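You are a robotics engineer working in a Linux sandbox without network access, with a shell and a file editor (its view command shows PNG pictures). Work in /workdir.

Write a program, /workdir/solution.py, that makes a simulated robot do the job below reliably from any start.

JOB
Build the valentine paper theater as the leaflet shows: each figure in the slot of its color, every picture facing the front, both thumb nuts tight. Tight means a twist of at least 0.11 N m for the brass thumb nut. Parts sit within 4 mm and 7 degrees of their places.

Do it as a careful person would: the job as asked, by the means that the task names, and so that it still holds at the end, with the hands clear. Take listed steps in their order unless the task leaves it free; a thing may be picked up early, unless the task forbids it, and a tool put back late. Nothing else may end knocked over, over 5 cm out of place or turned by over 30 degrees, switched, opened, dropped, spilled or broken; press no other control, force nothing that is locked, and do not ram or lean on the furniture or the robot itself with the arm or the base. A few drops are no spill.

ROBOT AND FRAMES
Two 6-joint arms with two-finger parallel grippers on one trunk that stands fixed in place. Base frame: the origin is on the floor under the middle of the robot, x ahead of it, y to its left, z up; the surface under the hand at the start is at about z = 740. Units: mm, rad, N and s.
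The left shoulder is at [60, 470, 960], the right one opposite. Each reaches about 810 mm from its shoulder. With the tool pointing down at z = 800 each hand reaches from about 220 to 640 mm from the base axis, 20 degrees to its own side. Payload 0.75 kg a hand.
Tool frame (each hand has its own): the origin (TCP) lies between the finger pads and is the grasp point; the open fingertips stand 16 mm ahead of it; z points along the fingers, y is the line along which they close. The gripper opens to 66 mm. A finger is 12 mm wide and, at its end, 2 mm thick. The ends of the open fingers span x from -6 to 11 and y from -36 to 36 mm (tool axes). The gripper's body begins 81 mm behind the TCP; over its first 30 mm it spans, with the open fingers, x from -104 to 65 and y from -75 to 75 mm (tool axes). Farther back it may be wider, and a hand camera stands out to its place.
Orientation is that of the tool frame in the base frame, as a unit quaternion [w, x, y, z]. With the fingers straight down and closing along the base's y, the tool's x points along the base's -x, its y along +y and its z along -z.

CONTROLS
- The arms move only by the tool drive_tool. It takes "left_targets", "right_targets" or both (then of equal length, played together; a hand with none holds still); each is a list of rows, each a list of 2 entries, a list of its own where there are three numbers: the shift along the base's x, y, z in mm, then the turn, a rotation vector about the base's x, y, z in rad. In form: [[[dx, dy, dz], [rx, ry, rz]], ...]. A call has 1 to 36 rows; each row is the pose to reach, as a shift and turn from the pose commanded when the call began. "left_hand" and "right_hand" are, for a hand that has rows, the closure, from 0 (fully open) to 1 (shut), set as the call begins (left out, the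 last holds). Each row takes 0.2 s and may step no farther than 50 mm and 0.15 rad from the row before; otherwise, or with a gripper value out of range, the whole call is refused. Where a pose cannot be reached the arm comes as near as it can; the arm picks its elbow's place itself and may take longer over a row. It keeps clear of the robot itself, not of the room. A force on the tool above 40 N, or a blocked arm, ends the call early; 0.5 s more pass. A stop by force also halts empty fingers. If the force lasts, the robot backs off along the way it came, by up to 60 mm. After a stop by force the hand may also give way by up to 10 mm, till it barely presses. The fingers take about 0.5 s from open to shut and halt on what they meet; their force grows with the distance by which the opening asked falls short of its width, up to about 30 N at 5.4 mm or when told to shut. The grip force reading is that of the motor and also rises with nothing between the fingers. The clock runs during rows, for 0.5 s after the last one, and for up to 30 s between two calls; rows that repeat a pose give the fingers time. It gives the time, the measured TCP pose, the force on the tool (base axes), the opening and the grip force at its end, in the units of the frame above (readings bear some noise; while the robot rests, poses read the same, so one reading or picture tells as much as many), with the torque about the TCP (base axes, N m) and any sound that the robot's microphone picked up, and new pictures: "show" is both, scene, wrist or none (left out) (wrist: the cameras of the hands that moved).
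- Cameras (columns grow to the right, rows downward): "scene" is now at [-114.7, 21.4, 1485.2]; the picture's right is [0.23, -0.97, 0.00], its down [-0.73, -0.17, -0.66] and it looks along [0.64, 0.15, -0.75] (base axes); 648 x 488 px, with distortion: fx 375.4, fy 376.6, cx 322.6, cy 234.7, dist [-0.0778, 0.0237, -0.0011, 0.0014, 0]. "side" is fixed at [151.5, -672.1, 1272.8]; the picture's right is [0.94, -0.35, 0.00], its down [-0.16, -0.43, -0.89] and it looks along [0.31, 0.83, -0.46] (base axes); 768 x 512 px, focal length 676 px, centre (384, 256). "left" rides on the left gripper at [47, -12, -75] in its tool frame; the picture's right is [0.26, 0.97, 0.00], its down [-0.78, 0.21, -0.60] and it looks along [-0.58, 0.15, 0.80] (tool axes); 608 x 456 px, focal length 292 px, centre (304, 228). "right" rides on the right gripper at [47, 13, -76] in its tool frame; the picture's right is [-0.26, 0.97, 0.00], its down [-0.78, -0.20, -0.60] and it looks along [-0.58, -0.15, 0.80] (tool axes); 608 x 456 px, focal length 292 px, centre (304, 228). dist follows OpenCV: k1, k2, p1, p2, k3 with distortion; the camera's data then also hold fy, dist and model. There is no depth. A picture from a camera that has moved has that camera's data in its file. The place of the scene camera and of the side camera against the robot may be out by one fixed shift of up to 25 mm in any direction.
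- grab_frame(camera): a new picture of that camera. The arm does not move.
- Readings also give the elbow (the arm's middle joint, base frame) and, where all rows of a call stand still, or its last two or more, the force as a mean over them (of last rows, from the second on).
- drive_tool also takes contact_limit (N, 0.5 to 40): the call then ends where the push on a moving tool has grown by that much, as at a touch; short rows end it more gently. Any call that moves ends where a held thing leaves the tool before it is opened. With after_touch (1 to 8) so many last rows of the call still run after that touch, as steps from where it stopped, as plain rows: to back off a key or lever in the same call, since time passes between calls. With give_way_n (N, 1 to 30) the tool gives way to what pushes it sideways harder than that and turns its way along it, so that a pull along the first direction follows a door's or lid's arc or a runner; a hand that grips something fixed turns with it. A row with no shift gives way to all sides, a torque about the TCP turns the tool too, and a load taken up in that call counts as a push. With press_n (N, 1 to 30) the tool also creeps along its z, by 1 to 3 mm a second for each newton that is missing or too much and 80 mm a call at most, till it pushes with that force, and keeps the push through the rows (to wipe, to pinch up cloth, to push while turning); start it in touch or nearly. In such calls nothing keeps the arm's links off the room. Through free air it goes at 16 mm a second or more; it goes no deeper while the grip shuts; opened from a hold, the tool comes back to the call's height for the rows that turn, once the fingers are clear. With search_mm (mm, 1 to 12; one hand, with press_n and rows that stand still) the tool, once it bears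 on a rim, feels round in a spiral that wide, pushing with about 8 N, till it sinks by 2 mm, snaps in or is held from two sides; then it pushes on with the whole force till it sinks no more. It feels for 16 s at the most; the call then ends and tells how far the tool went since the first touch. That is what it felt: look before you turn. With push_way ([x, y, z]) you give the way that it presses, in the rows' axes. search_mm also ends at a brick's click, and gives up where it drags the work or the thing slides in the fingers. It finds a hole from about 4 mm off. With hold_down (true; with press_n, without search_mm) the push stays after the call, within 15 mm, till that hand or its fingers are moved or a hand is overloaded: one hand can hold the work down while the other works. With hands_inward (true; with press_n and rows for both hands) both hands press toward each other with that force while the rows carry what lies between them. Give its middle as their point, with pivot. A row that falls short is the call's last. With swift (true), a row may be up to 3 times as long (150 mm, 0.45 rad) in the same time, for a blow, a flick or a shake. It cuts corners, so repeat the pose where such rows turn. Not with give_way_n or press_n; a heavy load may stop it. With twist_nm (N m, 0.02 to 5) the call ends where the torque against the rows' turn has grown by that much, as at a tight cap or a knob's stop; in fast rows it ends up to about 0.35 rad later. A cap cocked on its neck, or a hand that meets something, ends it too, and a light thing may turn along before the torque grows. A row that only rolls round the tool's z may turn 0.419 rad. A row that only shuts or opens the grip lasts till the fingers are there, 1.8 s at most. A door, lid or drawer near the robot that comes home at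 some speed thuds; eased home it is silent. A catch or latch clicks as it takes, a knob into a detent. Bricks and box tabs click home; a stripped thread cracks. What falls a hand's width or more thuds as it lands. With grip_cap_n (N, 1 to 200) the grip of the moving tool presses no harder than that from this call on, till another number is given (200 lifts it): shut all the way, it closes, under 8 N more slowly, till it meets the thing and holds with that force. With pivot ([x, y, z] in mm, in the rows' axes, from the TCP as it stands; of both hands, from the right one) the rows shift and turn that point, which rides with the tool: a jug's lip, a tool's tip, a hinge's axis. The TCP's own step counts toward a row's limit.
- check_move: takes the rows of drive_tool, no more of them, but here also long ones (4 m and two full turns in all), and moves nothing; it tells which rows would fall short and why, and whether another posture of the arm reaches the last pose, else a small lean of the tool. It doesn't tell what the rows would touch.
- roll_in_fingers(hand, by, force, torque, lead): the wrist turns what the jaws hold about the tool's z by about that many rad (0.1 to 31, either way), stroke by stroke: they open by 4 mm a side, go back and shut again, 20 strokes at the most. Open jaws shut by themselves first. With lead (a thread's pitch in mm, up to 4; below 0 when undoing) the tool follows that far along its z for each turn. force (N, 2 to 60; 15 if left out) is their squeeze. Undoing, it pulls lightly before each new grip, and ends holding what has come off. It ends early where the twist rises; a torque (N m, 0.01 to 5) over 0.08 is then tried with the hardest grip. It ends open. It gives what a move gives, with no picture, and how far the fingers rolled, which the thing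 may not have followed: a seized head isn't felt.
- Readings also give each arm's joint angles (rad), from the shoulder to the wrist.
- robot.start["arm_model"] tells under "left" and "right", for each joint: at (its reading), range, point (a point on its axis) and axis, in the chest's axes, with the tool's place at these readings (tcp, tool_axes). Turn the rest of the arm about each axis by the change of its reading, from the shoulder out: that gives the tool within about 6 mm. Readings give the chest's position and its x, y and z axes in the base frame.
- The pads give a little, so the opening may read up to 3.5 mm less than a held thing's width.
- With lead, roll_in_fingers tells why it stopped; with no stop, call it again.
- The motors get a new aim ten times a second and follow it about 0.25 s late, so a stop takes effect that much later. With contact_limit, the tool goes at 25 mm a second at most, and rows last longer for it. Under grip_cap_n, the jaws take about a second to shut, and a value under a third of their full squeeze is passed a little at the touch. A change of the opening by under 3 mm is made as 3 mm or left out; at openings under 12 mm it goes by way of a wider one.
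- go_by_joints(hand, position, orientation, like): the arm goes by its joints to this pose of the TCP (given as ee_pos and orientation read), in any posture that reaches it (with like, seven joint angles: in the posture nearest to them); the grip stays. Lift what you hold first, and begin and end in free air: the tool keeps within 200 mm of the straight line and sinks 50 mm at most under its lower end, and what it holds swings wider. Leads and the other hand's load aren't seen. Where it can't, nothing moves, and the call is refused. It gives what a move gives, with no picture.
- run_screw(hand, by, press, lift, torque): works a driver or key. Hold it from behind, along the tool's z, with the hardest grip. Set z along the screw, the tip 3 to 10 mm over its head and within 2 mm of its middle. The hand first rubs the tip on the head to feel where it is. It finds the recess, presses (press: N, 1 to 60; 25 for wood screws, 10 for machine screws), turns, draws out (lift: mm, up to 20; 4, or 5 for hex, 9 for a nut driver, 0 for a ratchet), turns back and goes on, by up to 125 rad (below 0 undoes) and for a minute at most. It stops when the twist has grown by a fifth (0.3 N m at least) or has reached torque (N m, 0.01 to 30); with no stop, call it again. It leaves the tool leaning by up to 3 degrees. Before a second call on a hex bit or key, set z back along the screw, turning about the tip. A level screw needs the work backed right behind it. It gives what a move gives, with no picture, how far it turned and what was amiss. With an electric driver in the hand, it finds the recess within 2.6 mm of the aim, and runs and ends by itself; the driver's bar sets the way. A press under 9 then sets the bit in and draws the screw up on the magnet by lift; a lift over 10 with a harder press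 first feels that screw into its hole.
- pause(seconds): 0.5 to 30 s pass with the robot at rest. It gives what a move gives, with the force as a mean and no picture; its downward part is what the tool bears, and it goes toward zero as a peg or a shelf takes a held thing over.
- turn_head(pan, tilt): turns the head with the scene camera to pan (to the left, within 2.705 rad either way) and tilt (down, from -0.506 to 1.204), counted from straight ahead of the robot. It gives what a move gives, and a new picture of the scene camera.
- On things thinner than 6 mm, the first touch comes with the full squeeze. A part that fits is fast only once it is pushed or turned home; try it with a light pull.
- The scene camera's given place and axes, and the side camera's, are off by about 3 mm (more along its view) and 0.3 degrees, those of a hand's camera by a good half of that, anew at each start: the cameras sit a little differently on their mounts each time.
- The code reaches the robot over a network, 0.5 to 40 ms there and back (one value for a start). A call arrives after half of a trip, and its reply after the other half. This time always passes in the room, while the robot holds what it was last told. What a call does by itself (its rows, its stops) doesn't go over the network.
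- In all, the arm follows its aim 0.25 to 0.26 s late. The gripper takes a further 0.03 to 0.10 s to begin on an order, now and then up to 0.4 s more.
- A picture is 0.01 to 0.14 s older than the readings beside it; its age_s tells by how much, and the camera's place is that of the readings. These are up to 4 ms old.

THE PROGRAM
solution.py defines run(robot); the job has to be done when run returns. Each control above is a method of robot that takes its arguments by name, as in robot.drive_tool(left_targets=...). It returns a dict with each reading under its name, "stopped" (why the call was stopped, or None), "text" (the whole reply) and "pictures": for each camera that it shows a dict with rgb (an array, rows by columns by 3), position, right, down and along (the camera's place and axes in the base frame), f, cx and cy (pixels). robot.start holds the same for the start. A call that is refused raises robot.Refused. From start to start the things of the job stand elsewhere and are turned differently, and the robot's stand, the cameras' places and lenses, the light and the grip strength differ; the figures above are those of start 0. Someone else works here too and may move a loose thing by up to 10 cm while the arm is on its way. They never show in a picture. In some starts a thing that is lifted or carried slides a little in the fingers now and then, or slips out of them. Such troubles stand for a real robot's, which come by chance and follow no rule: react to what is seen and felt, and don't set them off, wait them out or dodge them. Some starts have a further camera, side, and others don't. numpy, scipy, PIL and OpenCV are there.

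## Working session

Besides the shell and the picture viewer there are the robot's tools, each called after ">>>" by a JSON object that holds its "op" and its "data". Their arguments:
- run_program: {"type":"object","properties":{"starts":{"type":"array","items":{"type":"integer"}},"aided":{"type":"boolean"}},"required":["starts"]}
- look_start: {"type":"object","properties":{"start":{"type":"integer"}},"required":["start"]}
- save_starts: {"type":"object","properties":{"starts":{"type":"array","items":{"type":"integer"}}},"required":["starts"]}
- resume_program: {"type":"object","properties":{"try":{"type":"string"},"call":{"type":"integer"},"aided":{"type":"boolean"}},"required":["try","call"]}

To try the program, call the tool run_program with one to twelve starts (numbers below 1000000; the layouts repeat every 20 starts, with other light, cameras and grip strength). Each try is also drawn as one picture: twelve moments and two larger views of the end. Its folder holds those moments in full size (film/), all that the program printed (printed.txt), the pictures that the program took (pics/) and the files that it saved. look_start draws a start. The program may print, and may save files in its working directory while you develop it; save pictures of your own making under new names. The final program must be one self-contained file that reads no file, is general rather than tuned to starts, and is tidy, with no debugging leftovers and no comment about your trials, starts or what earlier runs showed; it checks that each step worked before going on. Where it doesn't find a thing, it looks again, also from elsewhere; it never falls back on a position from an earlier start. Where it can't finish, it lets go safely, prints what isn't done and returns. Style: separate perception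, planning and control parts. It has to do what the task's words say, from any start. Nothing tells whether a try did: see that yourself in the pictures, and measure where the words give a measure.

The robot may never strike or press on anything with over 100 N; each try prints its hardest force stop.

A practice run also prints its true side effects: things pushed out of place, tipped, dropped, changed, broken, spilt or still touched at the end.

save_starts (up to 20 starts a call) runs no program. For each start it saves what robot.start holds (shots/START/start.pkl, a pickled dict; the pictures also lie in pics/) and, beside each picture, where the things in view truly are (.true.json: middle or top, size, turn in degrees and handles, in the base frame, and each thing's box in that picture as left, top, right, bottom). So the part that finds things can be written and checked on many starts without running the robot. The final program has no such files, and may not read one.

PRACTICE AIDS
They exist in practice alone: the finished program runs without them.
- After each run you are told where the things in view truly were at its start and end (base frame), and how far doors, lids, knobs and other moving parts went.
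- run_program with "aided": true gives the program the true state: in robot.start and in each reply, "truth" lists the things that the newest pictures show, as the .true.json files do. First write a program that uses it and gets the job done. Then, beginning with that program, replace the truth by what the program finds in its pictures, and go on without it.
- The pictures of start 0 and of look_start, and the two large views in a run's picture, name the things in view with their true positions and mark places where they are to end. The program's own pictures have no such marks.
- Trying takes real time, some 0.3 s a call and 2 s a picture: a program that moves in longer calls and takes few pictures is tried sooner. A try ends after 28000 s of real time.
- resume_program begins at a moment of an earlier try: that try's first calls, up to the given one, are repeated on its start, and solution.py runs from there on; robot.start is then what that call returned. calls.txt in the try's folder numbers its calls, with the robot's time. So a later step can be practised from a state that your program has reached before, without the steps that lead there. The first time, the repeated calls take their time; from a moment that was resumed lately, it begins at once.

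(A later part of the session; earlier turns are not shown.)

```bash
cd /workdir && ls && wc -l src/*.py
```

```text
__pycache__
bak
dev
pics
runs
shots
solution.py
src
start0
tmp
    93 src/a_math.py
    87 src/b_shape.py
   170 src/c_kit.py
   210 src/d_vision.py
   131 src/e_belief.py
   125 src/f_arm.py
   188 src/g_world.py
   139 src/h_plan.py
   320 src/i_jobs.py
   155 src/j_hand.py
   324 src/k_skills.py
   219 src/l_run.py
  2161 total
```

```bash
cd /workdir && cat src/j_hand.py src/k_skills.py
```

```text
# ============================================================================
# Control: moving one soft arm to true poses
# ============================================================================

class Lag:
    """How far each joint rests from its command: a bias, a sag under weight, and friction against its last way."""

    def __init__(self):
        self.terms = np.array([[1, 1.5, 0, 0, 0, 0], [0, 2.5, 3.3, 13, 5, 0],
                               [3.5, 2.5, 3, 2.3, 1.6, 3.3], [0, 1.4, 1.7, 0, 0, 0]]).T * 1e-3
        spread = np.array([[1, 2, 2, 1, 1, 1], [0, 0.7, 1, 6, 6, 0], [2, 2, 2, 1.5, 1.5, 2], [0, 0.7, 0.8, 2, 2, 0]]).T * 1e-3
        self.covariance = spread[:, :, None] ** 2 * np.eye(4)

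    @staticmethod
    def factors(weight, way):
        return np.c_[np.ones(6), weight, -way, -way * np.abs(weight)]

    def of(self, weight, way):
        return (self.terms * self.factors(weight, way)).sum(1)

    def learn(self, weight, way, seen, moved):
        factors = self.factors(weight, way)
        self.covariance[:, 0, 0] += 0.0003 ** 2
        along = np.einsum("jab,jb->ja", self.covariance, factors)
        gain = along / ((along * factors).sum(1) + 0.002 ** 2)[:, None] * moved[:, None]
        self.terms += gain * np.clip(seen - self.of(weight, way), -0.01, 0.01)[:, None]
        self.covariance -= gain[:, :, None] * along[:, None, :]


def eased(count):
    """The parts of a move at which its rows end: even steps, and shorter ones at the end."""
    return np.r_[np.arange(1, count), count - 0.35, count - 0.1, count] / count


class Hand:
    ROW_SHIFT, ROW_TURN, ROWS = 48.0, 0.145, 36

    def __init__(self, robot, world, name):
        self.robot, self.world, self.name, self.arm = robot, world, name, world.arms[name]
        self.lag, self.way, self.grip_order = Lag(), np.zeros(6), {}
        self.aimed = self.arm.joints.copy()
        self.command = self.command_for(self.aimed, self.way)

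    @property
    def aim(self):
        return self.arm.pose_at(self.aimed)

    def command_for(self, joints, way):
        return chain(self.arm.side, joints - self.lag.of(weight_on(self.arm.side, joints), way))[0]

    def take_in(self, reply):
        for arm in self.world.arms.values():
            arm.read(reply)
        return reply

    def synchronise(self):
        """Go to the present place by an absolute command, so that the robot's command is known exactly."""
        self.aimed, self.way = self.arm.joints.copy(), np.zeros(6)
        self.command = self.command_for(self.aimed, self.way)
        x, y, z, w = Rotation.from_matrix(self.command[:3, :3]).as_quat()
        try:
            self.take_in(self.robot.go_by_joints(hand=self.name, position=self.command[:3, 3].tolist(), orientation=[w, x, y, z],
                                                 like=np.insert(self.aimed, 2, 0).tolist()))
        except self.robot.Refused:
            self.command = self.arm.reading

    def send(self, commands):
        """Play commanded poses as rows, in as many calls as they need."""
        rows, last = [], self.command
        options, self.grip_order = self.grip_order, {}
        for command in commands:
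            shift, angle = apart(last, command)
            count = int(max(shift / self.ROW_SHIFT, angle / self.ROW_TURN)) + 1
            rows += [between(last, command, (k + 1) / count) for k in range(count)]
            last = command
        for part in np.array_split(np.array(rows), (len(rows) - 1) // self.ROWS + 1):
            options[self.name + "_targets"] = [[(row[:3, 3] - self.command[:3, 3]).tolist(),
                                                turn_vector(row @ inverse(self.command)).tolist()] for row in part]
            reply = self.take_in(self.robot.drive_tool(**options))
            self.command = part[-1]
            if reply["stopped"] or "out of reach" in reply["text"]:
                say('STOP', self.name, reply["stopped"], reply["text"][:300])  # dev
                self.synchronise()
                raise Trouble("the %s arm stopped: %s" % (self.name, reply["stopped"] or "out of reach"))

    def follow(self, path, free):
        """Drive through joint angles, given as they should read."""
        commands, before = [], self.arm.joints
        for joints in path:
            self.way = np.clip(self.way + (joints - self.aimed) / 0.0005, -1, 1)
            self.aimed = joints
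            commands.append(self.command_for(joints, self.way))
        self.send(commands)
        if free:
            self.lag.learn(self.arm.weight, self.way, self.arm.joints - joints_for(self.arm.side, self.command),
                           (self.arm.joints - before) * self.way > 0.002)

    def swing(self, tool):
        """Go to a pose with all joints turning evenly."""
        start, end = self.aimed, self.arm.joints_to_reach(tool)
        count = int(max(np.abs(end - start) * (600, 600, 450, 300, 300, 300)) / 40) + 1
        self.follow([start + (end - start) * part for part in eased(count)], True)

    def glide(self, *tools, pace=20.0, free=False, wait=0):
        """Go through poses along straight lines, by so many mm a row, after so many rows at rest."""
        path = [self.aimed] * wait
        for start, end in zip((self.aim,) + tools, tools):
            shift, angle = apart(start, end)
            count = int(max(shift, angle * 250) / pace) + 1
            parts = eased(count) if end is tools[-1] else np.arange(1, count + 1) / count
            path += [self.arm.joints_to_reach(between(start, end, part)) for part in parts]
        self.follow(path, free)

    def travel(self, tool):
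        """Go to a pose over whatever is in between."""
        if np.dot(apart(self.aim, tool), (1, 200)) < 8:
            return self.glide(tool)
        over_start, over_goal = route(self.world, self.arm, self.aim, tool)
        if apart(self.aim, over_start)[0] > 1:
            self.glide(over_start, free=True)
        self.swing(over_goal)
        if apart(over_goal, tool)[0] > 1:
            self.glide(tool, free=True)

    def park(self):
        rest = self.world.trunk.pose @ pose((250, self.arm.side * 340, 1050), DOWN)
        if apart(self.aim, rest)[0] > 15:
            self.travel(rest)

    def settle(self, tool, tolerance=1.0, tries=3):
        """Shift the aim by what is still missing."""
        for _ in range(tries):
            missing = tool[:3, 3] - self.arm.pose[:3, 3]
            if np.linalg.norm(missing) < tolerance:
                break
            self.glide(shifted(self.aim, 0.7 * missing))

    def back_off(self, distance=APPROACH):
        self.glide(self.aim @ pose(-EZ * distance), pace=8)

    def order_opening(self, width):
        """The fingers go to this width as the next move begins."""
        self.grip_order = {self.name + "_hand": float(np.clip(1 - width / 66, 0, 1))}

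    def open_to(self, width):
        self.order_opening(width)
        self.send([self.command] * 3)

    def picture(self):
        return View(self.robot.grab_frame(camera=self.name)["pictures"][self.name], self.arm.camera)

    def look(self, *doubts):
        return self.world.see(self.picture(), *doubts)




# ============================================================================
# Control: taking a part, setting it in, screwing a nut down, pulling the stage
# ============================================================================

class SlotSearch:
    """Where a slot is likeliest to be against where it is seen, given the spots at which a part did not go in."""

    def __init__(self):
        self.spots = np.stack(np.meshgrid(*[np.arange(-3, 3.1, 0.15)] * 2, indexing="ij"), -1)
        self.weight = np.exp(-(self.spots ** 2).sum(-1) / 1.5) + 0.03

    def missed_at(self, spot):
        self.weight *= 1 - 0.75 * np.exp(-((self.spots - spot) ** 2).sum(-1) / 0.9)

    def best(self):
        return self.spots.reshape(-1, 2)[np.argmax(cv2.GaussianBlur(self.weight, (0, 0), 4))]


def shows(body, looks, least=0.25):
    """Whether one of these looks found the body where it is believed to be."""
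    return max(agreement({body: seen[body]}) for seen in looks) > least


class Handling:
    """One part on its way from where it lies to its seat."""

    PRESS = 4.5

    def __init__(self, crew, job, grip):
        self.world, self.planner, self.job, self.grip, self.part, self.arm = crew.world, crew.planner, job, grip, job.part, grip.arm
        self.hand, self.watcher = crew.hands[grip.arm], crew.hands[crew.world.other(grip.arm)]
        self.offset, self.origin = np.zeros(3), job.part.pose

    @property
    def pads(self):
        return self.arm.pose @ pose(PAD)

    def take(self):
        part, hand, job = self.part, self.hand, self.job
        like, skew = self.planner.pick(job, self.grip, self.world.stage.pose)[1]
        part.rename(pose(rotation=turn(EZ * like)))
        local = askew(self.grip.tool, skew)
        doubt = Doubt(part, (5, 5, 2), (4, 4, 5)) if job.turns > 1 else Doubt(part, 1, 3)
        self.watcher.park()
        hand.order_opening(job.open)
        hand.travel(part.pose @ local @ pose(-EZ * APPROACH))
        for distance in (APPROACH / 2, 0):
            seen = hand.look(doubt)
            say('  approach', part.name, np.round(seen[part], 2), agreement(seen))  # dev
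            if not shows(part, [seen], 0.35 if job.turns > 1 else 0.2):
                raise Trouble("the %s is not where it was seen" % part.name)
            hand.glide(part.pose @ local @ pose(-EZ * distance), pace=8, free=distance > 0)
        hand.settle(part.pose @ local)
        hand.open_to(0)
        say('  closed', self.arm.opening, six(inverse(local) @ inverse(part.pose) @ self.arm.pose), self.arm.force)  # dev
        if not self.holds():
            hand.open_to(job.open)
            raise Trouble("the fingers did not get the " + part.name)
        self.origin = part.pose
        self.lie_in_pads()
        hand.glide(shifted(hand.aim, EZ * 25), pace=6)
        self.check_hold()

    def holds(self):
        return abs(self.arm.opening - self.job.shut) < 1 + self.job.shut / 12

    def check_hold(self):
        if not self.holds():
            raise Trouble("the %s left the fingers" % self.part.name)

    def lie_in_pads(self):
        """The pads turn the part into their plane; in that plane it stays where they met it."""
        planned = inverse(self.grip.tool @ pose(PAD))
        off = as_six(inverse(self.pads) @ self.part.pose @ inverse(planned)) * (1, 0, 1, 0, 1, 0)
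        self.part.put(self.arm, pose(PAD) @ step(off) @ planned, 0, 0)
        self.part.loosen((0.7, 0.15, 0.7), (0.4, 0.4 if self.grip.sweep else 1.2, 0.4), self.pads)

    def tool_for(self, height, aside=(0, 0)):
        """The aim that puts the part this high over its seat."""
        return self.job.seat_pose() @ pose(np.r_[aside, height] + self.offset) @ inverse(self.part.state)

    def error(self):
        return (inverse(self.job.seat_pose()) @ self.part.pose)[:3, 3]

    def measure(self, unrest=1.0):
        """Look at the held part and the theater with both hands' cameras."""
        self.check_hold()
        stage, tilt = self.world.stage, 0 if self.grip.sweep else 1
        self.part.loosen(np.multiply((0.25, 0.05, 0.25), unrest), np.multiply((0.1, 0.7, 0.1), unrest * tilt), self.pads)
        stage.loosen((0.4, 0.4, 0), (0, 0, 0.3))
        doubts = Doubt(stage, (4, 4, 0), (0, 0, 3)), Doubt(self.part, (3, 0, 3), (0, 6, 0), self.pads)
        looks = [hand.look(*doubts) for hand in (self.watcher, self.hand)]
        theater = [agreement({body: seen[body] for body in seen if body.rides_on(stage)}) for seen in looks]
        say('  measure', six(inverse(self.job.seat_pose()) @ self.part.pose), 'grip', six(self.part.state @ self.grip.tool), 'F', self.arm.force, *[np.round(s[self.part], 2) for s in looks], *theater)  # dev
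        if max(theater) < 0.3:
            raise Trouble("the stage is not where it was seen")

    def bring(self):
        """Carry the part over its seat, and set the other hand to watch."""
        job, world = self.job, self.world
        self.offset = np.zeros(3)
        self.hand.travel(self.tool_for(job.depth + HOVER))
        self.check_hold()
        seated = self.tool_for(0)
        tools = [shifted(seated, EZ * height) for height in (0, job.depth / 2, job.depth + HOVER)] + [seated @ pose(-EZ * APPROACH)]
        busy = np.concatenate([arm_points(self.arm, tool, job.loose) for tool in tools])
        screen = arm_points(self.arm, self.tool_for(job.depth + 3), job.shut)
        mouth = apply(job.seat_pose(), (0, 0, job.depth + 4))
        lookout = viewpoint(world, self.watcher.arm, mouth, world.stage.pose[:3, :3] @ job.facing, busy, screen)
        say('  lookout', None if lookout is None else (lookout @ self.watcher.arm.camera.state)[:3, 3] - mouth)  # dev
        if lookout is not None:
            self.watcher.order_opening(66)
            self.watcher.travel(lookout)
        self.measure(2)

    def lower(self, goal, aim, aside):
        """Lower the part to this height over its seat, unless something holds it up."""
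        while self.error()[2] > goal and self.error()[2] - aim < self.PRESS and aim > goal - self.PRESS:
            inside = self.job.depth - self.error()[2]
            aim -= np.clip(min(inside, aim - goal + 2), 2.5, 25)
            self.hand.glide(self.tool_for(aim, aside), pace=4)
            if inside > 15:
                self.offset[:2] -= 0.5 * (self.error()[:2] - aside)
            say('     lower', aim, self.error(), self.arm.force)  # dev
        return aim

    def insert(self):
        """Dip the part at its slot until it goes in, and push it home."""
        job, hand, search = self.job, self.hand, SlotSearch()
        hand.glide(self.tool_for(job.depth + 5), pace=4, free=True)
        self.measure()
        self.offset -= 0.6 * (self.error() - EZ * (job.depth + 5))
        for attempt in range(18):
            aside, aim = search.best(), job.depth - 3.5
            way_up = [shifted(hand.aim, EZ * (job.depth + 9 - self.error()[2])), self.tool_for(job.depth + 4, aside)]
            hand.glide(*way_up[:2 * attempt], self.tool_for(aim, aside), pace=3)
            say('    peck', aside, self.error() - EZ * job.depth, self.arm.force)  # dev
            if self.error()[2] < job.depth - 0.8 or attempt % 3 == 0:
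                aim = self.lower(job.depth - 2.5, aim, aside)
            if self.error()[2] < job.depth - 2.5:
                goal = max(job.thread, self.planner.fit(job, self.grip)[1]) + 0.3
                self.lower(goal, aim, aside)
                self.measure()
                if self.error()[2] < goal + 1.5:
                    return
                say('    NOT HOME')  # dev
            elif attempt % 2 == 0 or job.drop:
                self.measure()
            search.missed_at(self.error()[:2])
            self.offset[:2] -= 0.5 * (self.error()[:2] - aside)
        raise Trouble("the %s does not go in" % self.part.name)

    def let_go(self):
        """Open the fingers, draw them back, and check that the part sits."""
        job, hand, part = self.job, self.hand, self.part
        pressed = self.arm.pose[2, 3] - hand.aim[2, 3] + self.offset[2]
        if pressed > 2:
            hand.glide(shifted(hand.aim, EZ * min(pressed - 1, self.PRESS)))
        hand.open_to(job.loose)
        part.put(job.base, job.seat_on_base, *job.play)
        self.world.stage.loosen((0.7, 0.7, 0), (0, 0, 0.5))
        hand.back_off()
        doubts = Doubt(self.world.stage, (4, 4, 0), (0, 0, 3)), Doubt(part, (2, 2, 3 + job.drop / 3), 3)
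        looks = [one.look(*doubts) for one in (self.watcher, hand)]
        say('  left', six(inverse(job.seat_pose()) @ part.pose), *[np.round(s[part], 2) for s in looks], 'stage', six(self.world.stage.pose))  # dev
        if not (job.sits() and shows(part, looks)):
            raise Trouble("the %s does not sit at its place" % part.name)

    def put_down(self, place):
        """Set the part down off the stage."""
        hand, over = self.hand, shifted(place, EZ * 20) @ inverse(self.part.state)
        hand.travel(over)
        hand.settle(over, 1.5)
        self.check_hold()
        hand.glide(shifted(hand.aim, -EZ * 21.5), pace=4)
        hand.open_to(self.job.open)
        self.part.put(None, place, (2, 2, 0.3), (0.3, 0.3, 2))
        hand.back_off()
        seen = hand.look(Doubt(self.part, (5, 5, 2), 4))
        say('  put down', six(self.part.pose), seen[self.part])  # dev


class Screwing:
    """Turns a nut down its stud, stroke by stroke, until the twist of two strokes on end shows that it is tight."""

    PITCH, SEATING, TIGHT, MOST_TURNS = 1.0, 0.08, 0.2, 12

    def __init__(self, handling):
        self.world, self.job, self.grip, self.hand = handling.world, handling.job, handling.grip, handling.hand
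        self.arm, self.nut, self.watcher = self.hand.arm, handling.part, handling.watcher
        self.angle, self.turns, self.running = 0.0, 0.0, [0.07]
        self.height = self.job.thread if self.nut.parent is self.arm else handling.error()[2]

    def tool_at(self, angle):
        return self.job.seat_pose() @ pose(EZ * 1.5, turn(EZ * angle)) @ self.grip.tool

    def stroke(self, near_seat):
        """Grip and turn clockwise to the end of the sweep, in short strides near the seat. Tells whether it got tight."""
        hand, start, end = self.hand, self.angle, -self.grip.sweep
        held, axis, firm = hand.aim, self.job.seat_pose()[:3, 3], 0
        free_turn = (self.height - 0.5) / self.PITCH * 2 * np.pi
        trace = []  # dev
        hand.order_opening(0)
        while self.angle > end + DEG and firm < 2:
            stride = 7 * DEG if near_seat else max(18 * DEG, free_turn - (start - self.angle))
            stride = min(stride, self.angle - end)
            angles = np.linspace(self.angle, self.angle - stride, int(stride / (33 * DEG)) + 2)[1:]
            tools = [shifted(turned(held, EZ * (angle - start), axis), -EZ * (3 if near_seat else 1)) for angle in angles]
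            hand.glide(*tools, pace=35, wait=2 * (self.angle == start))
            self.angle -= stride
            if abs(self.arm.opening - self.job.shut) > 3:
                raise Trouble("the fingers did not get the " + self.nut.name)
            twist = self.arm.twist / self.arm.pose[2, 2]
            extra = twist - np.median(self.running[-20:])
            trace.append((twist, *(inverse(held) @ turned(self.arm.pose, EZ * (start - self.angle), axis) @ pose(PAD))[:3, 3] - PAD))  # dev
            firm, near_seat = (firm + 1) * (extra > self.TIGHT), near_seat or extra > self.SEATING and free_turn < 2 * np.pi
            if extra < self.SEATING:
                self.running.append(twist)
        self.turns += (start - self.angle) / (2 * np.pi)
        self.height = max(0.0, self.height - self.PITCH * (start - self.angle) / (2 * np.pi))
        say('    stroke', self.turns, 'height', self.height, np.array(trace)[:, 0], 'off', np.abs(np.array(trace)[:, 1:]).max(0).round(1), self.arm.opening, self.arm.force)  # dev
        return firm > 0

    def release(self, twisted):
        """A hard twist may have turned the theater about the stud."""
        self.leave_on_stud()
        self.world.stage.loosen((1, 1, 0), (0, 0, 5 if twisted else 0.7), self.job.seat_pose())
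        if twisted:
            self.hand.open_to(self.job.loose)
            self.look()
        else:
            self.hand.order_opening(self.job.loose)

    def leave_on_stud(self):
        self.nut.put(self.job.base, self.job.seat_on_base @ pose(EZ * self.height), (0.2, 0.2, 0.7), 0)

    def look(self):
        seen = self.hand.look(Doubt(self.world.stage, (6, 6, 0), (0, 0, 10), self.job.seat_pose()))
        height = (inverse(self.job.seat_pose()) @ self.nut.pose)[2, 3]
        say('    nut', height, np.round(seen[self.nut], 2), agreement(seen), 'stage', six(self.world.stage.pose))  # dev
        if not shows(self.nut, [seen]):
            raise Trouble("the %s is not on its stud" % self.nut.name)
        self.height = min(self.height, height + 0.2)

    def sweep_back(self, looking):
        hand, sweep = self.hand, self.grip.sweep
        count = int((sweep + 4 * DEG - self.angle) / (33 * DEG)) + 2
        tools = [self.tool_at(angle) for angle in np.linspace(self.angle, sweep + 4 * DEG, count)[1:]]
        hand.glide(*tools, *[self.tool_at(sweep)] * (not looking), pace=35, wait=2)
        if looking:
            self.look()
            hand.glide(self.tool_at(sweep), pace=10, free=True)
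        hand.settle(self.tool_at(sweep), 1.5, 2)
        self.angle = sweep

    def come_back(self):
        """Bring the open hand round a nut that is on its stud already."""
        self.hand.order_opening(self.job.open)
        self.hand.travel(self.tool_at(0) @ pose(-EZ * APPROACH))
        self.look()
        self.hand.glide(self.tool_at(0), pace=8)
        self.hand.settle(self.tool_at(0))

    def run(self):
        self.watcher.park()
        if self.nut.parent is self.arm:
            self.leave_on_stud()
        else:
            self.come_back()
        tight, looked_at = False, -1.0
        while self.turns < self.MOST_TURNS:
            before, tight = tight, self.stroke(near_seat=tight)
            self.release(tight)
            if tight and before:
                return
            looking = self.turns > looked_at + 0.7
            looked_at = self.turns if looking else looked_at
            self.sweep_back(looking)
        raise Trouble("the %s does not get tight" % self.nut.name)


def pull_stage(crew, grip, goal, tolerance=5.0):
    """Take the stage by its rim or a wall and slide it over the mat."""
    world, hand = crew.world, crew.hands[grip.arm]
    stage, by_rim = world.stage, grip.tool[2, 3] < 15
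    doubt, width = Doubt(stage, (5, 5, 0), (0, 0, 5)), 16 if by_rim else 24
    away = pose(EZ * APPROACH) @ grip.tool if by_rim else grip.tool @ pose(-EZ * APPROACH)
    near = between(grip.tool, away, 0.3)
    crew.hands[world.other(grip.arm)].park()
    hand.order_opening(width)
    hand.travel(stage.pose @ away)
    if not shows(stage, [hand.look(doubt)]):
        raise Trouble("the stage is not where it was seen")
    for _ in range(4):
        hand.glide(stage.pose @ near, pace=6)
        hand.look(doubt)
        hand.settle(stage.pose @ near, 0.8)
        hand.glide(shifted(hand.aim, (stage.pose @ grip.tool - hand.arm.pose)[:3, 3]), pace=4)
        say('  at handle', six(inverse(stage.pose @ grip.tool) @ hand.arm.pose), hand.arm.force)  # dev
        if apart(hand.arm.pose, stage.pose @ grip.tool)[0] < 2.5:
            break
    hand.open_to(0)
    gripped, held = abs(hand.arm.opening - 11) < 2.5, inverse(stage.pose) @ hand.arm.pose
    say('  gripped', hand.arm.opening)  # dev
    for attempt in range(3 * gripped):
        start = stage.pose
        if np.dot(apart(start, goal), (1, 80)) < tolerance:
            break
        aim, count = inverse(start) @ shifted(hand.aim, -EZ * (attempt == 0)), int(np.dot(apart(start, goal), (1, 150)) / 15) + 1
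        hand.glide(*[between(start, goal, (k + 1) / count) @ aim for k in range(count)], pace=7)
        world.slide_stage(hand.arm.pose @ inverse(held), hand.arm.pose[:3, 3])
        looks = hand.look(doubt), crew.look_from_head(doubt)
        held = inverse(stage.pose) @ hand.arm.pose
        say('  pulled', six(inverse(goal) @ stage.pose), *[agreement(s) for s in looks], hand.arm.force, hand.arm.opening)  # dev
    hand.glide(pose(EZ * (hand.aim[2, 3] - hand.arm.pose[2, 3])) @ hand.arm.pose)
    hand.open_to(width)
    stage.loosen((1, 1, 0), (0, 0, 1))
    hand.glide(stage.pose @ away, pace=6)
    hand.look(doubt)
    say('  stage at', six(stage.pose))  # dev
    if not gripped:
        raise Trouble("the fingers did not get the stage")
```

```bash
cd /workdir && cat src/l_run.py src/h_plan.py
```

```text
# ============================================================================
# The job from start to end
# ============================================================================

class Crew:
    TRIES = 5

    def __init__(self, robot):
        self.robot, self.world = robot, World(robot.start)
        self.hands = {arm: Hand(robot, self.world, name) for name, arm in self.world.arms.items()}
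        self.planner, self.handling, self.done = Planner(self.world), None, []

    def head_view(self):
        return View(self.robot.grab_frame(camera="scene")["pictures"]["scene"], self.world.head)

    def look_from_head(self, *doubts):
        return self.world.see(self.head_view(), *doubts)

    def park(self):
        for hand in sorted(self.hands.values(), key=lambda hand: -hand.aim[2, 3]):
            hand.park()

    def find_board(self):
        """Seek the board in the first picture, and then with the head turned other ways."""
        picture = self.robot.start["pictures"]["scene"]
        for pan, tilt in ((0, 0.9), (0.3, 0.8), (-0.3, 0.8), (0, 0.7), (None, None)):
            merit = agreement(self.world.find_board(picture))
            say('board', merit, six(self.world.trunk.pose))  # dev
            if merit > 0.4:
                return
            if pan is not None:
                picture = self.robot.turn_head(pan=pan, tilt=tilt)["pictures"]["scene"]
        raise Trouble("the board is not to be seen")

    def survey(self):
        """Find the board, and learn from a few looks at it how each arm truly stands."""
        self.find_board()
        for arm, hand in self.hands.items():
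            self.world.calibrate_camera(arm, View(self.robot.start["pictures"][arm.name], arm.camera))
            hand.synchronise()
        for arm, hand in self.hands.items():
            self.hands[self.world.other(arm)].park()
            for tool in (pose((-110, arm.side * 170, 1000), from_front(20)), pose((-60, arm.side * 150, 960), from_front(30)),
                         pose((-50, arm.side * 110, 950), from_side(arm.side, 40))):
                hand.travel(within_reach(arm, tool))
                seen = hand.look()
                say('calibrate', agreement(seen), arm.state[3:9] * 1e3)  # dev
        self.look_round()

    def views(self):
        """Views of the whole board: from the head with both hands out of the way, then from each free hand."""
        self.park()
        yield self.head_view()
        for arm, hand in self.hands.items():
            if not self.world.held_by(arm):
                hand.order_opening(66)
                for x, y in ((-170, 110), (-120, 260)):
                    hand.travel(within_reach(arm, pose((x, arm.side * y, 1010), from_front(-5))))
                    yield hand.picture()
                hand.park()

    def loose_parts(self):
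        return [job.part for job in self.planner.jobs if job.turns > 1 and job.part.parent is None]

    def look_round(self):
        """Find the stage and the parts that lie loose anew."""
        world, loose = self.world, self.loose_parts()
        world.unplaced.update(loose)
        for view in self.views():
            stage_found = world.find_stage(view)
            for part in loose:
                if part in world.unplaced:
                    world.find_loose(view, part)
            if stage_found and not world.unplaced.intersection(loose):
                break
        nuts = [part for part in loose if part.name.endswith("nut")]
        found = sorted((nut.pose for nut in nuts if nut not in world.unplaced), key=lambda place: -place[1, 3])
        if len(found) == 2:
            for nut, place in zip(nuts, found):
                nut.put(None, place, (2, 2, 0), 0)
        self.planner.forget()

    def glance(self):
        """Check from the head that nothing loose has been moved."""
        seen = self.look_from_head()
        things = [thing for thing in [self.world.stage] + self.loose_parts() if thing in seen]
        say('glance', *[np.round(seen[thing], 2) for thing in things])  # dev
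        if any(seen[thing][0] > 8 and seen[thing][1] < 0.25 for thing in things):
            self.look_round()

    def regroup(self):
        """After a step that did not work: draw the hands back and find things anew."""
        for arm, hand in self.hands.items():
            part = self.world.held_by(arm)
            if part and self.handling.holds():
                continue
            if part:
                self.world.lose(part)
            if arm.pose[2, 3] < 940:
                hand.open_to(min(66, arm.opening + 8))
                hand.back_off()
        self.look_round()

    def park_roof(self):
        job, stage = self.planner.roof, self.world.stage.pose
        grip = cheapest(job.grips, lambda one: (one.cost, self.planner.pick(job, one, stage)[0],
                                                stretch_cost(spare_reach(one.arm, Planner.ROOF_REST @ one.tool))))[1]
        if grip is None:
            raise Trouble("no hand can move the roof out of the way")
        self.handling = Handling(self, job, grip)
        self.handling.take()
        self.handling.put_down(Planner.ROOF_REST)
        self.planner.forget()

    def make_way(self, job):
        for _ in range(6):
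            pull = self.planner.better_place(job)
            if self.planner.roof_is_in_the_way(job):
                say('PARK ROOF')  # dev
                self.park_roof()
            elif pull:
                say('PULL', pull[0].arm.name, six(pull[0].tool), six(pull[1]))  # dev
                pull_stage(self, *pull)
            else:
                break

    def take_up(self, job):
        """Get the stage to where this job can be done, and the part into a hand."""
        if self.handling and self.handling.part.parent is self.handling.arm:
            self.handling.put_down(self.handling.origin)
        self.glance()
        if job.part in self.world.unplaced:
            raise Trouble("the %s is not to be seen" % job.part.name)
        self.make_way(job)
        cost, grip = self.planner.choose(job, self.world.stage.pose)
        if grip is None:
            raise Trouble("no hand can bring the %s to its place" % job.part.name)
        say('JOB', job.part.name, grip.arm.name, cost, 'tilt', np.arccos(-grip.tool[2, 2]) / DEG, 'sweep', grip.sweep / DEG, 'drop', self.planner.fit(job, grip)[1], 'skew', self.planner.pick(job, grip, self.world.stage.pose)[1][1])  # dev
        self.handling = Handling(self, job, grip)
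        if not (job.thread and job.part.parent is job.base):
            self.handling.take()

    def inspect(self, job):
        """Look with each hand at a part on the stage. One that does not show there counts as lost."""
        part, looks = job.part, []
        target = apply(part.pose, (0, 0, part.shape.boxes[:, 1, 2].max() - 5))
        for arm, hand in self.hands.items():
            other = self.world.other(arm)
            busy = arm_points(other, other.pose, 66)
            lookout = viewpoint(self.world, arm, target, EX, busy, busy)
            if lookout is not None:
                hand.order_opening(66)
                hand.travel(lookout)
            looks.append(hand.look(Doubt(self.world.stage, (4, 4, 0), (0, 0, 3)), Doubt(part, (2, 2, 6), 3)))
            hand.park()
        say('inspect', six(inverse(job.seat_pose()) @ part.pose), *[np.round(s[part], 2) for s in looks])  # dev
        if not shows(part, looks, 0.2):
            self.world.lose(part)
            raise Trouble("the %s is not on the stage" % part.name)

    def do(self, job):
        if job.part.parent is job.base:
            self.inspect(job)
            if job.sits() and not job.thread:
                return self.done.append(job)
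        if not isinstance(job.part.parent, Arm):
            self.take_up(job)
        handling = self.handling
        if job.part.parent is handling.arm:
            handling.bring()
            handling.insert()
        if job.thread:
            Screwing(handling).run()
        handling.let_go()
        self.done.append(job)

    def put_stage_back(self, home):
        for _ in range(3):
            pull = np.dot(apart(self.world.stage.pose, home), (1, 80)) > 8 and self.planner.first_pull(None, home)
            if pull:
                pull_stage(self, *pull)

    def persist(self, action, *details):
        """Try an action, and after each trouble regroup and try it again."""
        for attempt in range(self.TRIES):
            try:
                if attempt:
                    self.regroup()
                return action(*details)
            except (Trouble, self.robot.Refused) as trouble:
                print("Trouble:", trouble)
                say('TROUBLE', trouble)  # dev
        raise Trouble("gave up")

    def finish(self):
        """Leave the hands empty and clear."""
        if self.handling and self.handling.part.parent is self.handling.arm:
            self.handling.put_down(self.handling.origin)
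        self.park()


def run(robot):
    crew = Crew(robot)
    try:
        crew.persist(crew.survey)
        home = crew.world.stage.pose
        for job in crew.planner.jobs:
            crew.persist(crew.do, job)
        crew.persist(crew.put_stage_back, home)
    except Trouble as trouble:
        print("Trouble:", trouble)
    try:
        crew.persist(crew.finish)
    except Trouble:
        print("The hands could not be drawn clear.")
    missing = [job.part.name for job in crew.planner.jobs if job not in crew.done]
    print("Not done: " + ", ".join(missing) if missing else "The theater is built.")
# ============================================================================
# Planning: reach, room for the hand, and places to look from
# ============================================================================

REACH = 598.0


def skin(sections, spacing):
    """Points over a solid given by rectangular sections (z, least x, most x, least y, most y)."""
    points = []
    for first, second in zip(sections, sections[1:]):
        for z, x0, x1, y0, y1 in np.linspace(first, second, int(abs(first[0] - second[0]) / spacing) + 2):
            xs, ys = (np.linspace(low, high, int((high - low) / spacing) + 2) for low, high in ((x0, x1), (y0, y1)))
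            lid = z in (sections[0][0], sections[-1][0])
            points += [(x, y, z) for x in xs for y in ys if lid or x in (x0, x1) or y in (y0, y1)]
    return np.unique(points, axis=0)


FINGER_SKIN = np.r_[skin([(16.7, -3, 8.6, 0, 2.2), (5, -6, 11, 0, 7.5), (-15, -14, 17, 2, 17)], 4),
                    skin([(-15, -14, 17, 2, 17), (-45, -24, 26, 5, 27), (-72, -26, 26, 5, 27)], 9)]
PALM_SKIN = np.r_[skin([(-72, -28, 26, -76, 76), (-100, -38, 32, -76, 76)], 11),
                  skin([(-90, -110, -70, -24, 24), (-137, -110, -70, -24, 24)], 16),
                  skin([(-100, -43, 22, -24, 24), (-140, -43, 43, -43, 43), (-225, -36, 36, -36, 36)], 18)]
CAMERA_SKIN = skin([(-70, 30, 65, 0, 25), (-98, 30, 65, 0, 25)], 9)


def hand_points(arm, tool, opening):
    finger = FINGER_SKIN + EY * opening / 2
    return apply(tool, np.r_[finger, finger * (1, -1, 1), PALM_SKIN, CAMERA_SKIN * (1, -arm.side, 1)])


def arm_points(arm, tool, opening):
    """Points over the hand and the forearm, in the world."""
    elbow, wrist = apply(arm.base, chain(arm.side, joints_for(arm.side, inverse(arm.base) @ tool))[2][2:4])
    across = unit(np.cross(wrist - elbow, EZ))
    around = 36 * np.array([across, -across, np.cross(across, unit(wrist - elbow)), -np.cross(across, unit(wrist - elbow))])
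    return np.r_[hand_points(arm, tool, opening), (np.linspace(wrist, elbow, 12)[:, None] + around).reshape(-1, 3)]


def room(points, bodies, enough):
    """The least distance from the points to the bodies, up to what is enough."""
    least = enough
    for body in bodies:
        local = apply(inverse(body.pose), points)
        boxes = body.shape.boxes
        local = local[((local > boxes[:, 0].min(0) - least) & (local < boxes[:, 1].max(0) + least)).all(1)]
        if len(local):
            beyond = np.maximum(boxes[:, None, 0] - local, local - boxes[:, None, 1])
            least = min(least, (np.linalg.norm(np.maximum(beyond, 0), axis=2) + np.minimum(beyond.max(2), 0)).min())
    return least


def wrist_spare(arm, tool):
    """How many mm the wrist could still go out."""
    return REACH - np.linalg.norm(tool[:3, 3] - tool[:3, 2] * HAND - apply(arm.base, SHOULDER * (1, arm.side, 1)))


def spare_reach(arm, tool):
    """The same, but below zero where a joint cannot take the pose."""
    spare = wrist_spare(arm, tool)
    if spare > 0:
        joints = joints_for(arm.side, inverse(arm.base) @ tool) - arm.state[arm.OFFSET]
        if (joints < JOINT_LOW + 0.1).any() or (joints > JOINT_HIGH - 0.1).any() or joints[4] < 0.2:
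            return -100.0
    return spare


def leaning(bearing, tilt, roll):
    """Fingers down, rolled about the vertical, then tilted so that they point toward this bearing."""
    return turn(tilt * np.array([np.sin(bearing), -np.cos(bearing), 0])) @ turn(EZ * roll) @ DOWN


def looking_at(arm, target, bearing, tilt, distance):
    """The tool pose, leaning this way, from which its camera has the target straight ahead."""
    tool = pose(rotation=leaning(bearing, tilt, bearing))
    return shifted(tool, target - apply(tool @ arm.camera.state, (0, 0, distance)))


class Trouble(Exception):
    """A step that did not work."""


def load_points(part, local):
    """Points over a part that is held at this place in the tool frame."""
    boxes = [skin([(low[2], low[0], high[0], low[1], high[1]), (high[2], low[0], high[0], low[1], high[1])], 12)
             for low, high in part.shape.boxes]
    return apply(local, np.concatenate(boxes))


def within_reach(arm, tool):
    """The pose, drawn toward the shoulder as far as the arm needs."""
    inward = unit((apply(arm.base, SHOULDER * (1, arm.side, 1)) - apply(tool, (0, 0, -HAND))) * (1, 1, 0))
    for _ in range(3):
        tool = shifted(tool, inward * np.clip(-spare_reach(arm, tool), 0, 40))
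    return tool


def route(world, arm, start, goal):
    """Two poses, over the start and over the goal, between which the arm can swing freely."""
    held = world.held_by(arm)
    bodies = [body for body in world.drawn() if body is not held]
    load, opening = (np.zeros((0, 3)), 66) if held is None else (load_points(held, held.state), arm.opening)
    other = world.other(arm)
    in_the_way = cKDTree(arm_points(other, other.pose, other.opening))
    keep_off = min(20.0, in_the_way.query(arm_points(arm, start, opening))[0].min() - 4)

    def free(tool):
        points = np.r_[arm_points(arm, tool, opening), apply(tool, load)]
        return room(points, bodies, 20) > 18 and in_the_way.query(points, distance_upper_bound=25)[0].min() > keep_off

    for level in np.arange(min(start[2, 3], goal[2, 3]), 1200, 20):
        ends = [within_reach(arm, shifted(tool, EZ * (level - tool[2, 3]))) if level > tool[2, 3] else tool for tool in (start, goal)]
        first, last = (arm.joints_to_reach(tool) for tool in ends)
        count = int(np.abs(last - first).max() / 0.04) + 2
        if all(free(arm.pose_at(joints)) for joints in np.linspace(first, last, count)):
            return ends
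    raise Trouble("no free way for the %s hand" % arm.name)


def viewpoint(world, arm, target, normal, busy, screen):
    """A pose, clear of the busy points, from which this arm's camera sees the target past the screen, and squarely."""
    in_the_way, screen = cKDTree(busy), cKDTree(screen)
    tools = [looking_at(arm, target, -arm.side * bearing * DEG, tilt * DEG, distance)
             for bearing in range(-15, 106, 15) for tilt in (-5, 10, 25, 40, 50) for distance in (160, 190, 220, 260, 310)]

    def merit(tool):
        sight = (tool @ arm.camera.state)[:3, 3] - target
        return (0.3 + abs(unit(sight) @ normal)) / np.linalg.norm(sight)

    for tool in sorted(tools, key=merit, reverse=True):
        if spare_reach(arm, tool) > 5:
            points = arm_points(arm, tool, 66)
            sight = np.linspace((tool @ arm.camera.state)[:3, 3], target, 60)[:-4]
            if (screen.query(sight)[0].min() > 7 and room(sight[:-10], world.drawn(), 5) > 0
                    and room(points, world.drawn(), 25) > 20 and in_the_way.query(points)[0].min() > 35):
                return tool
    return None
```

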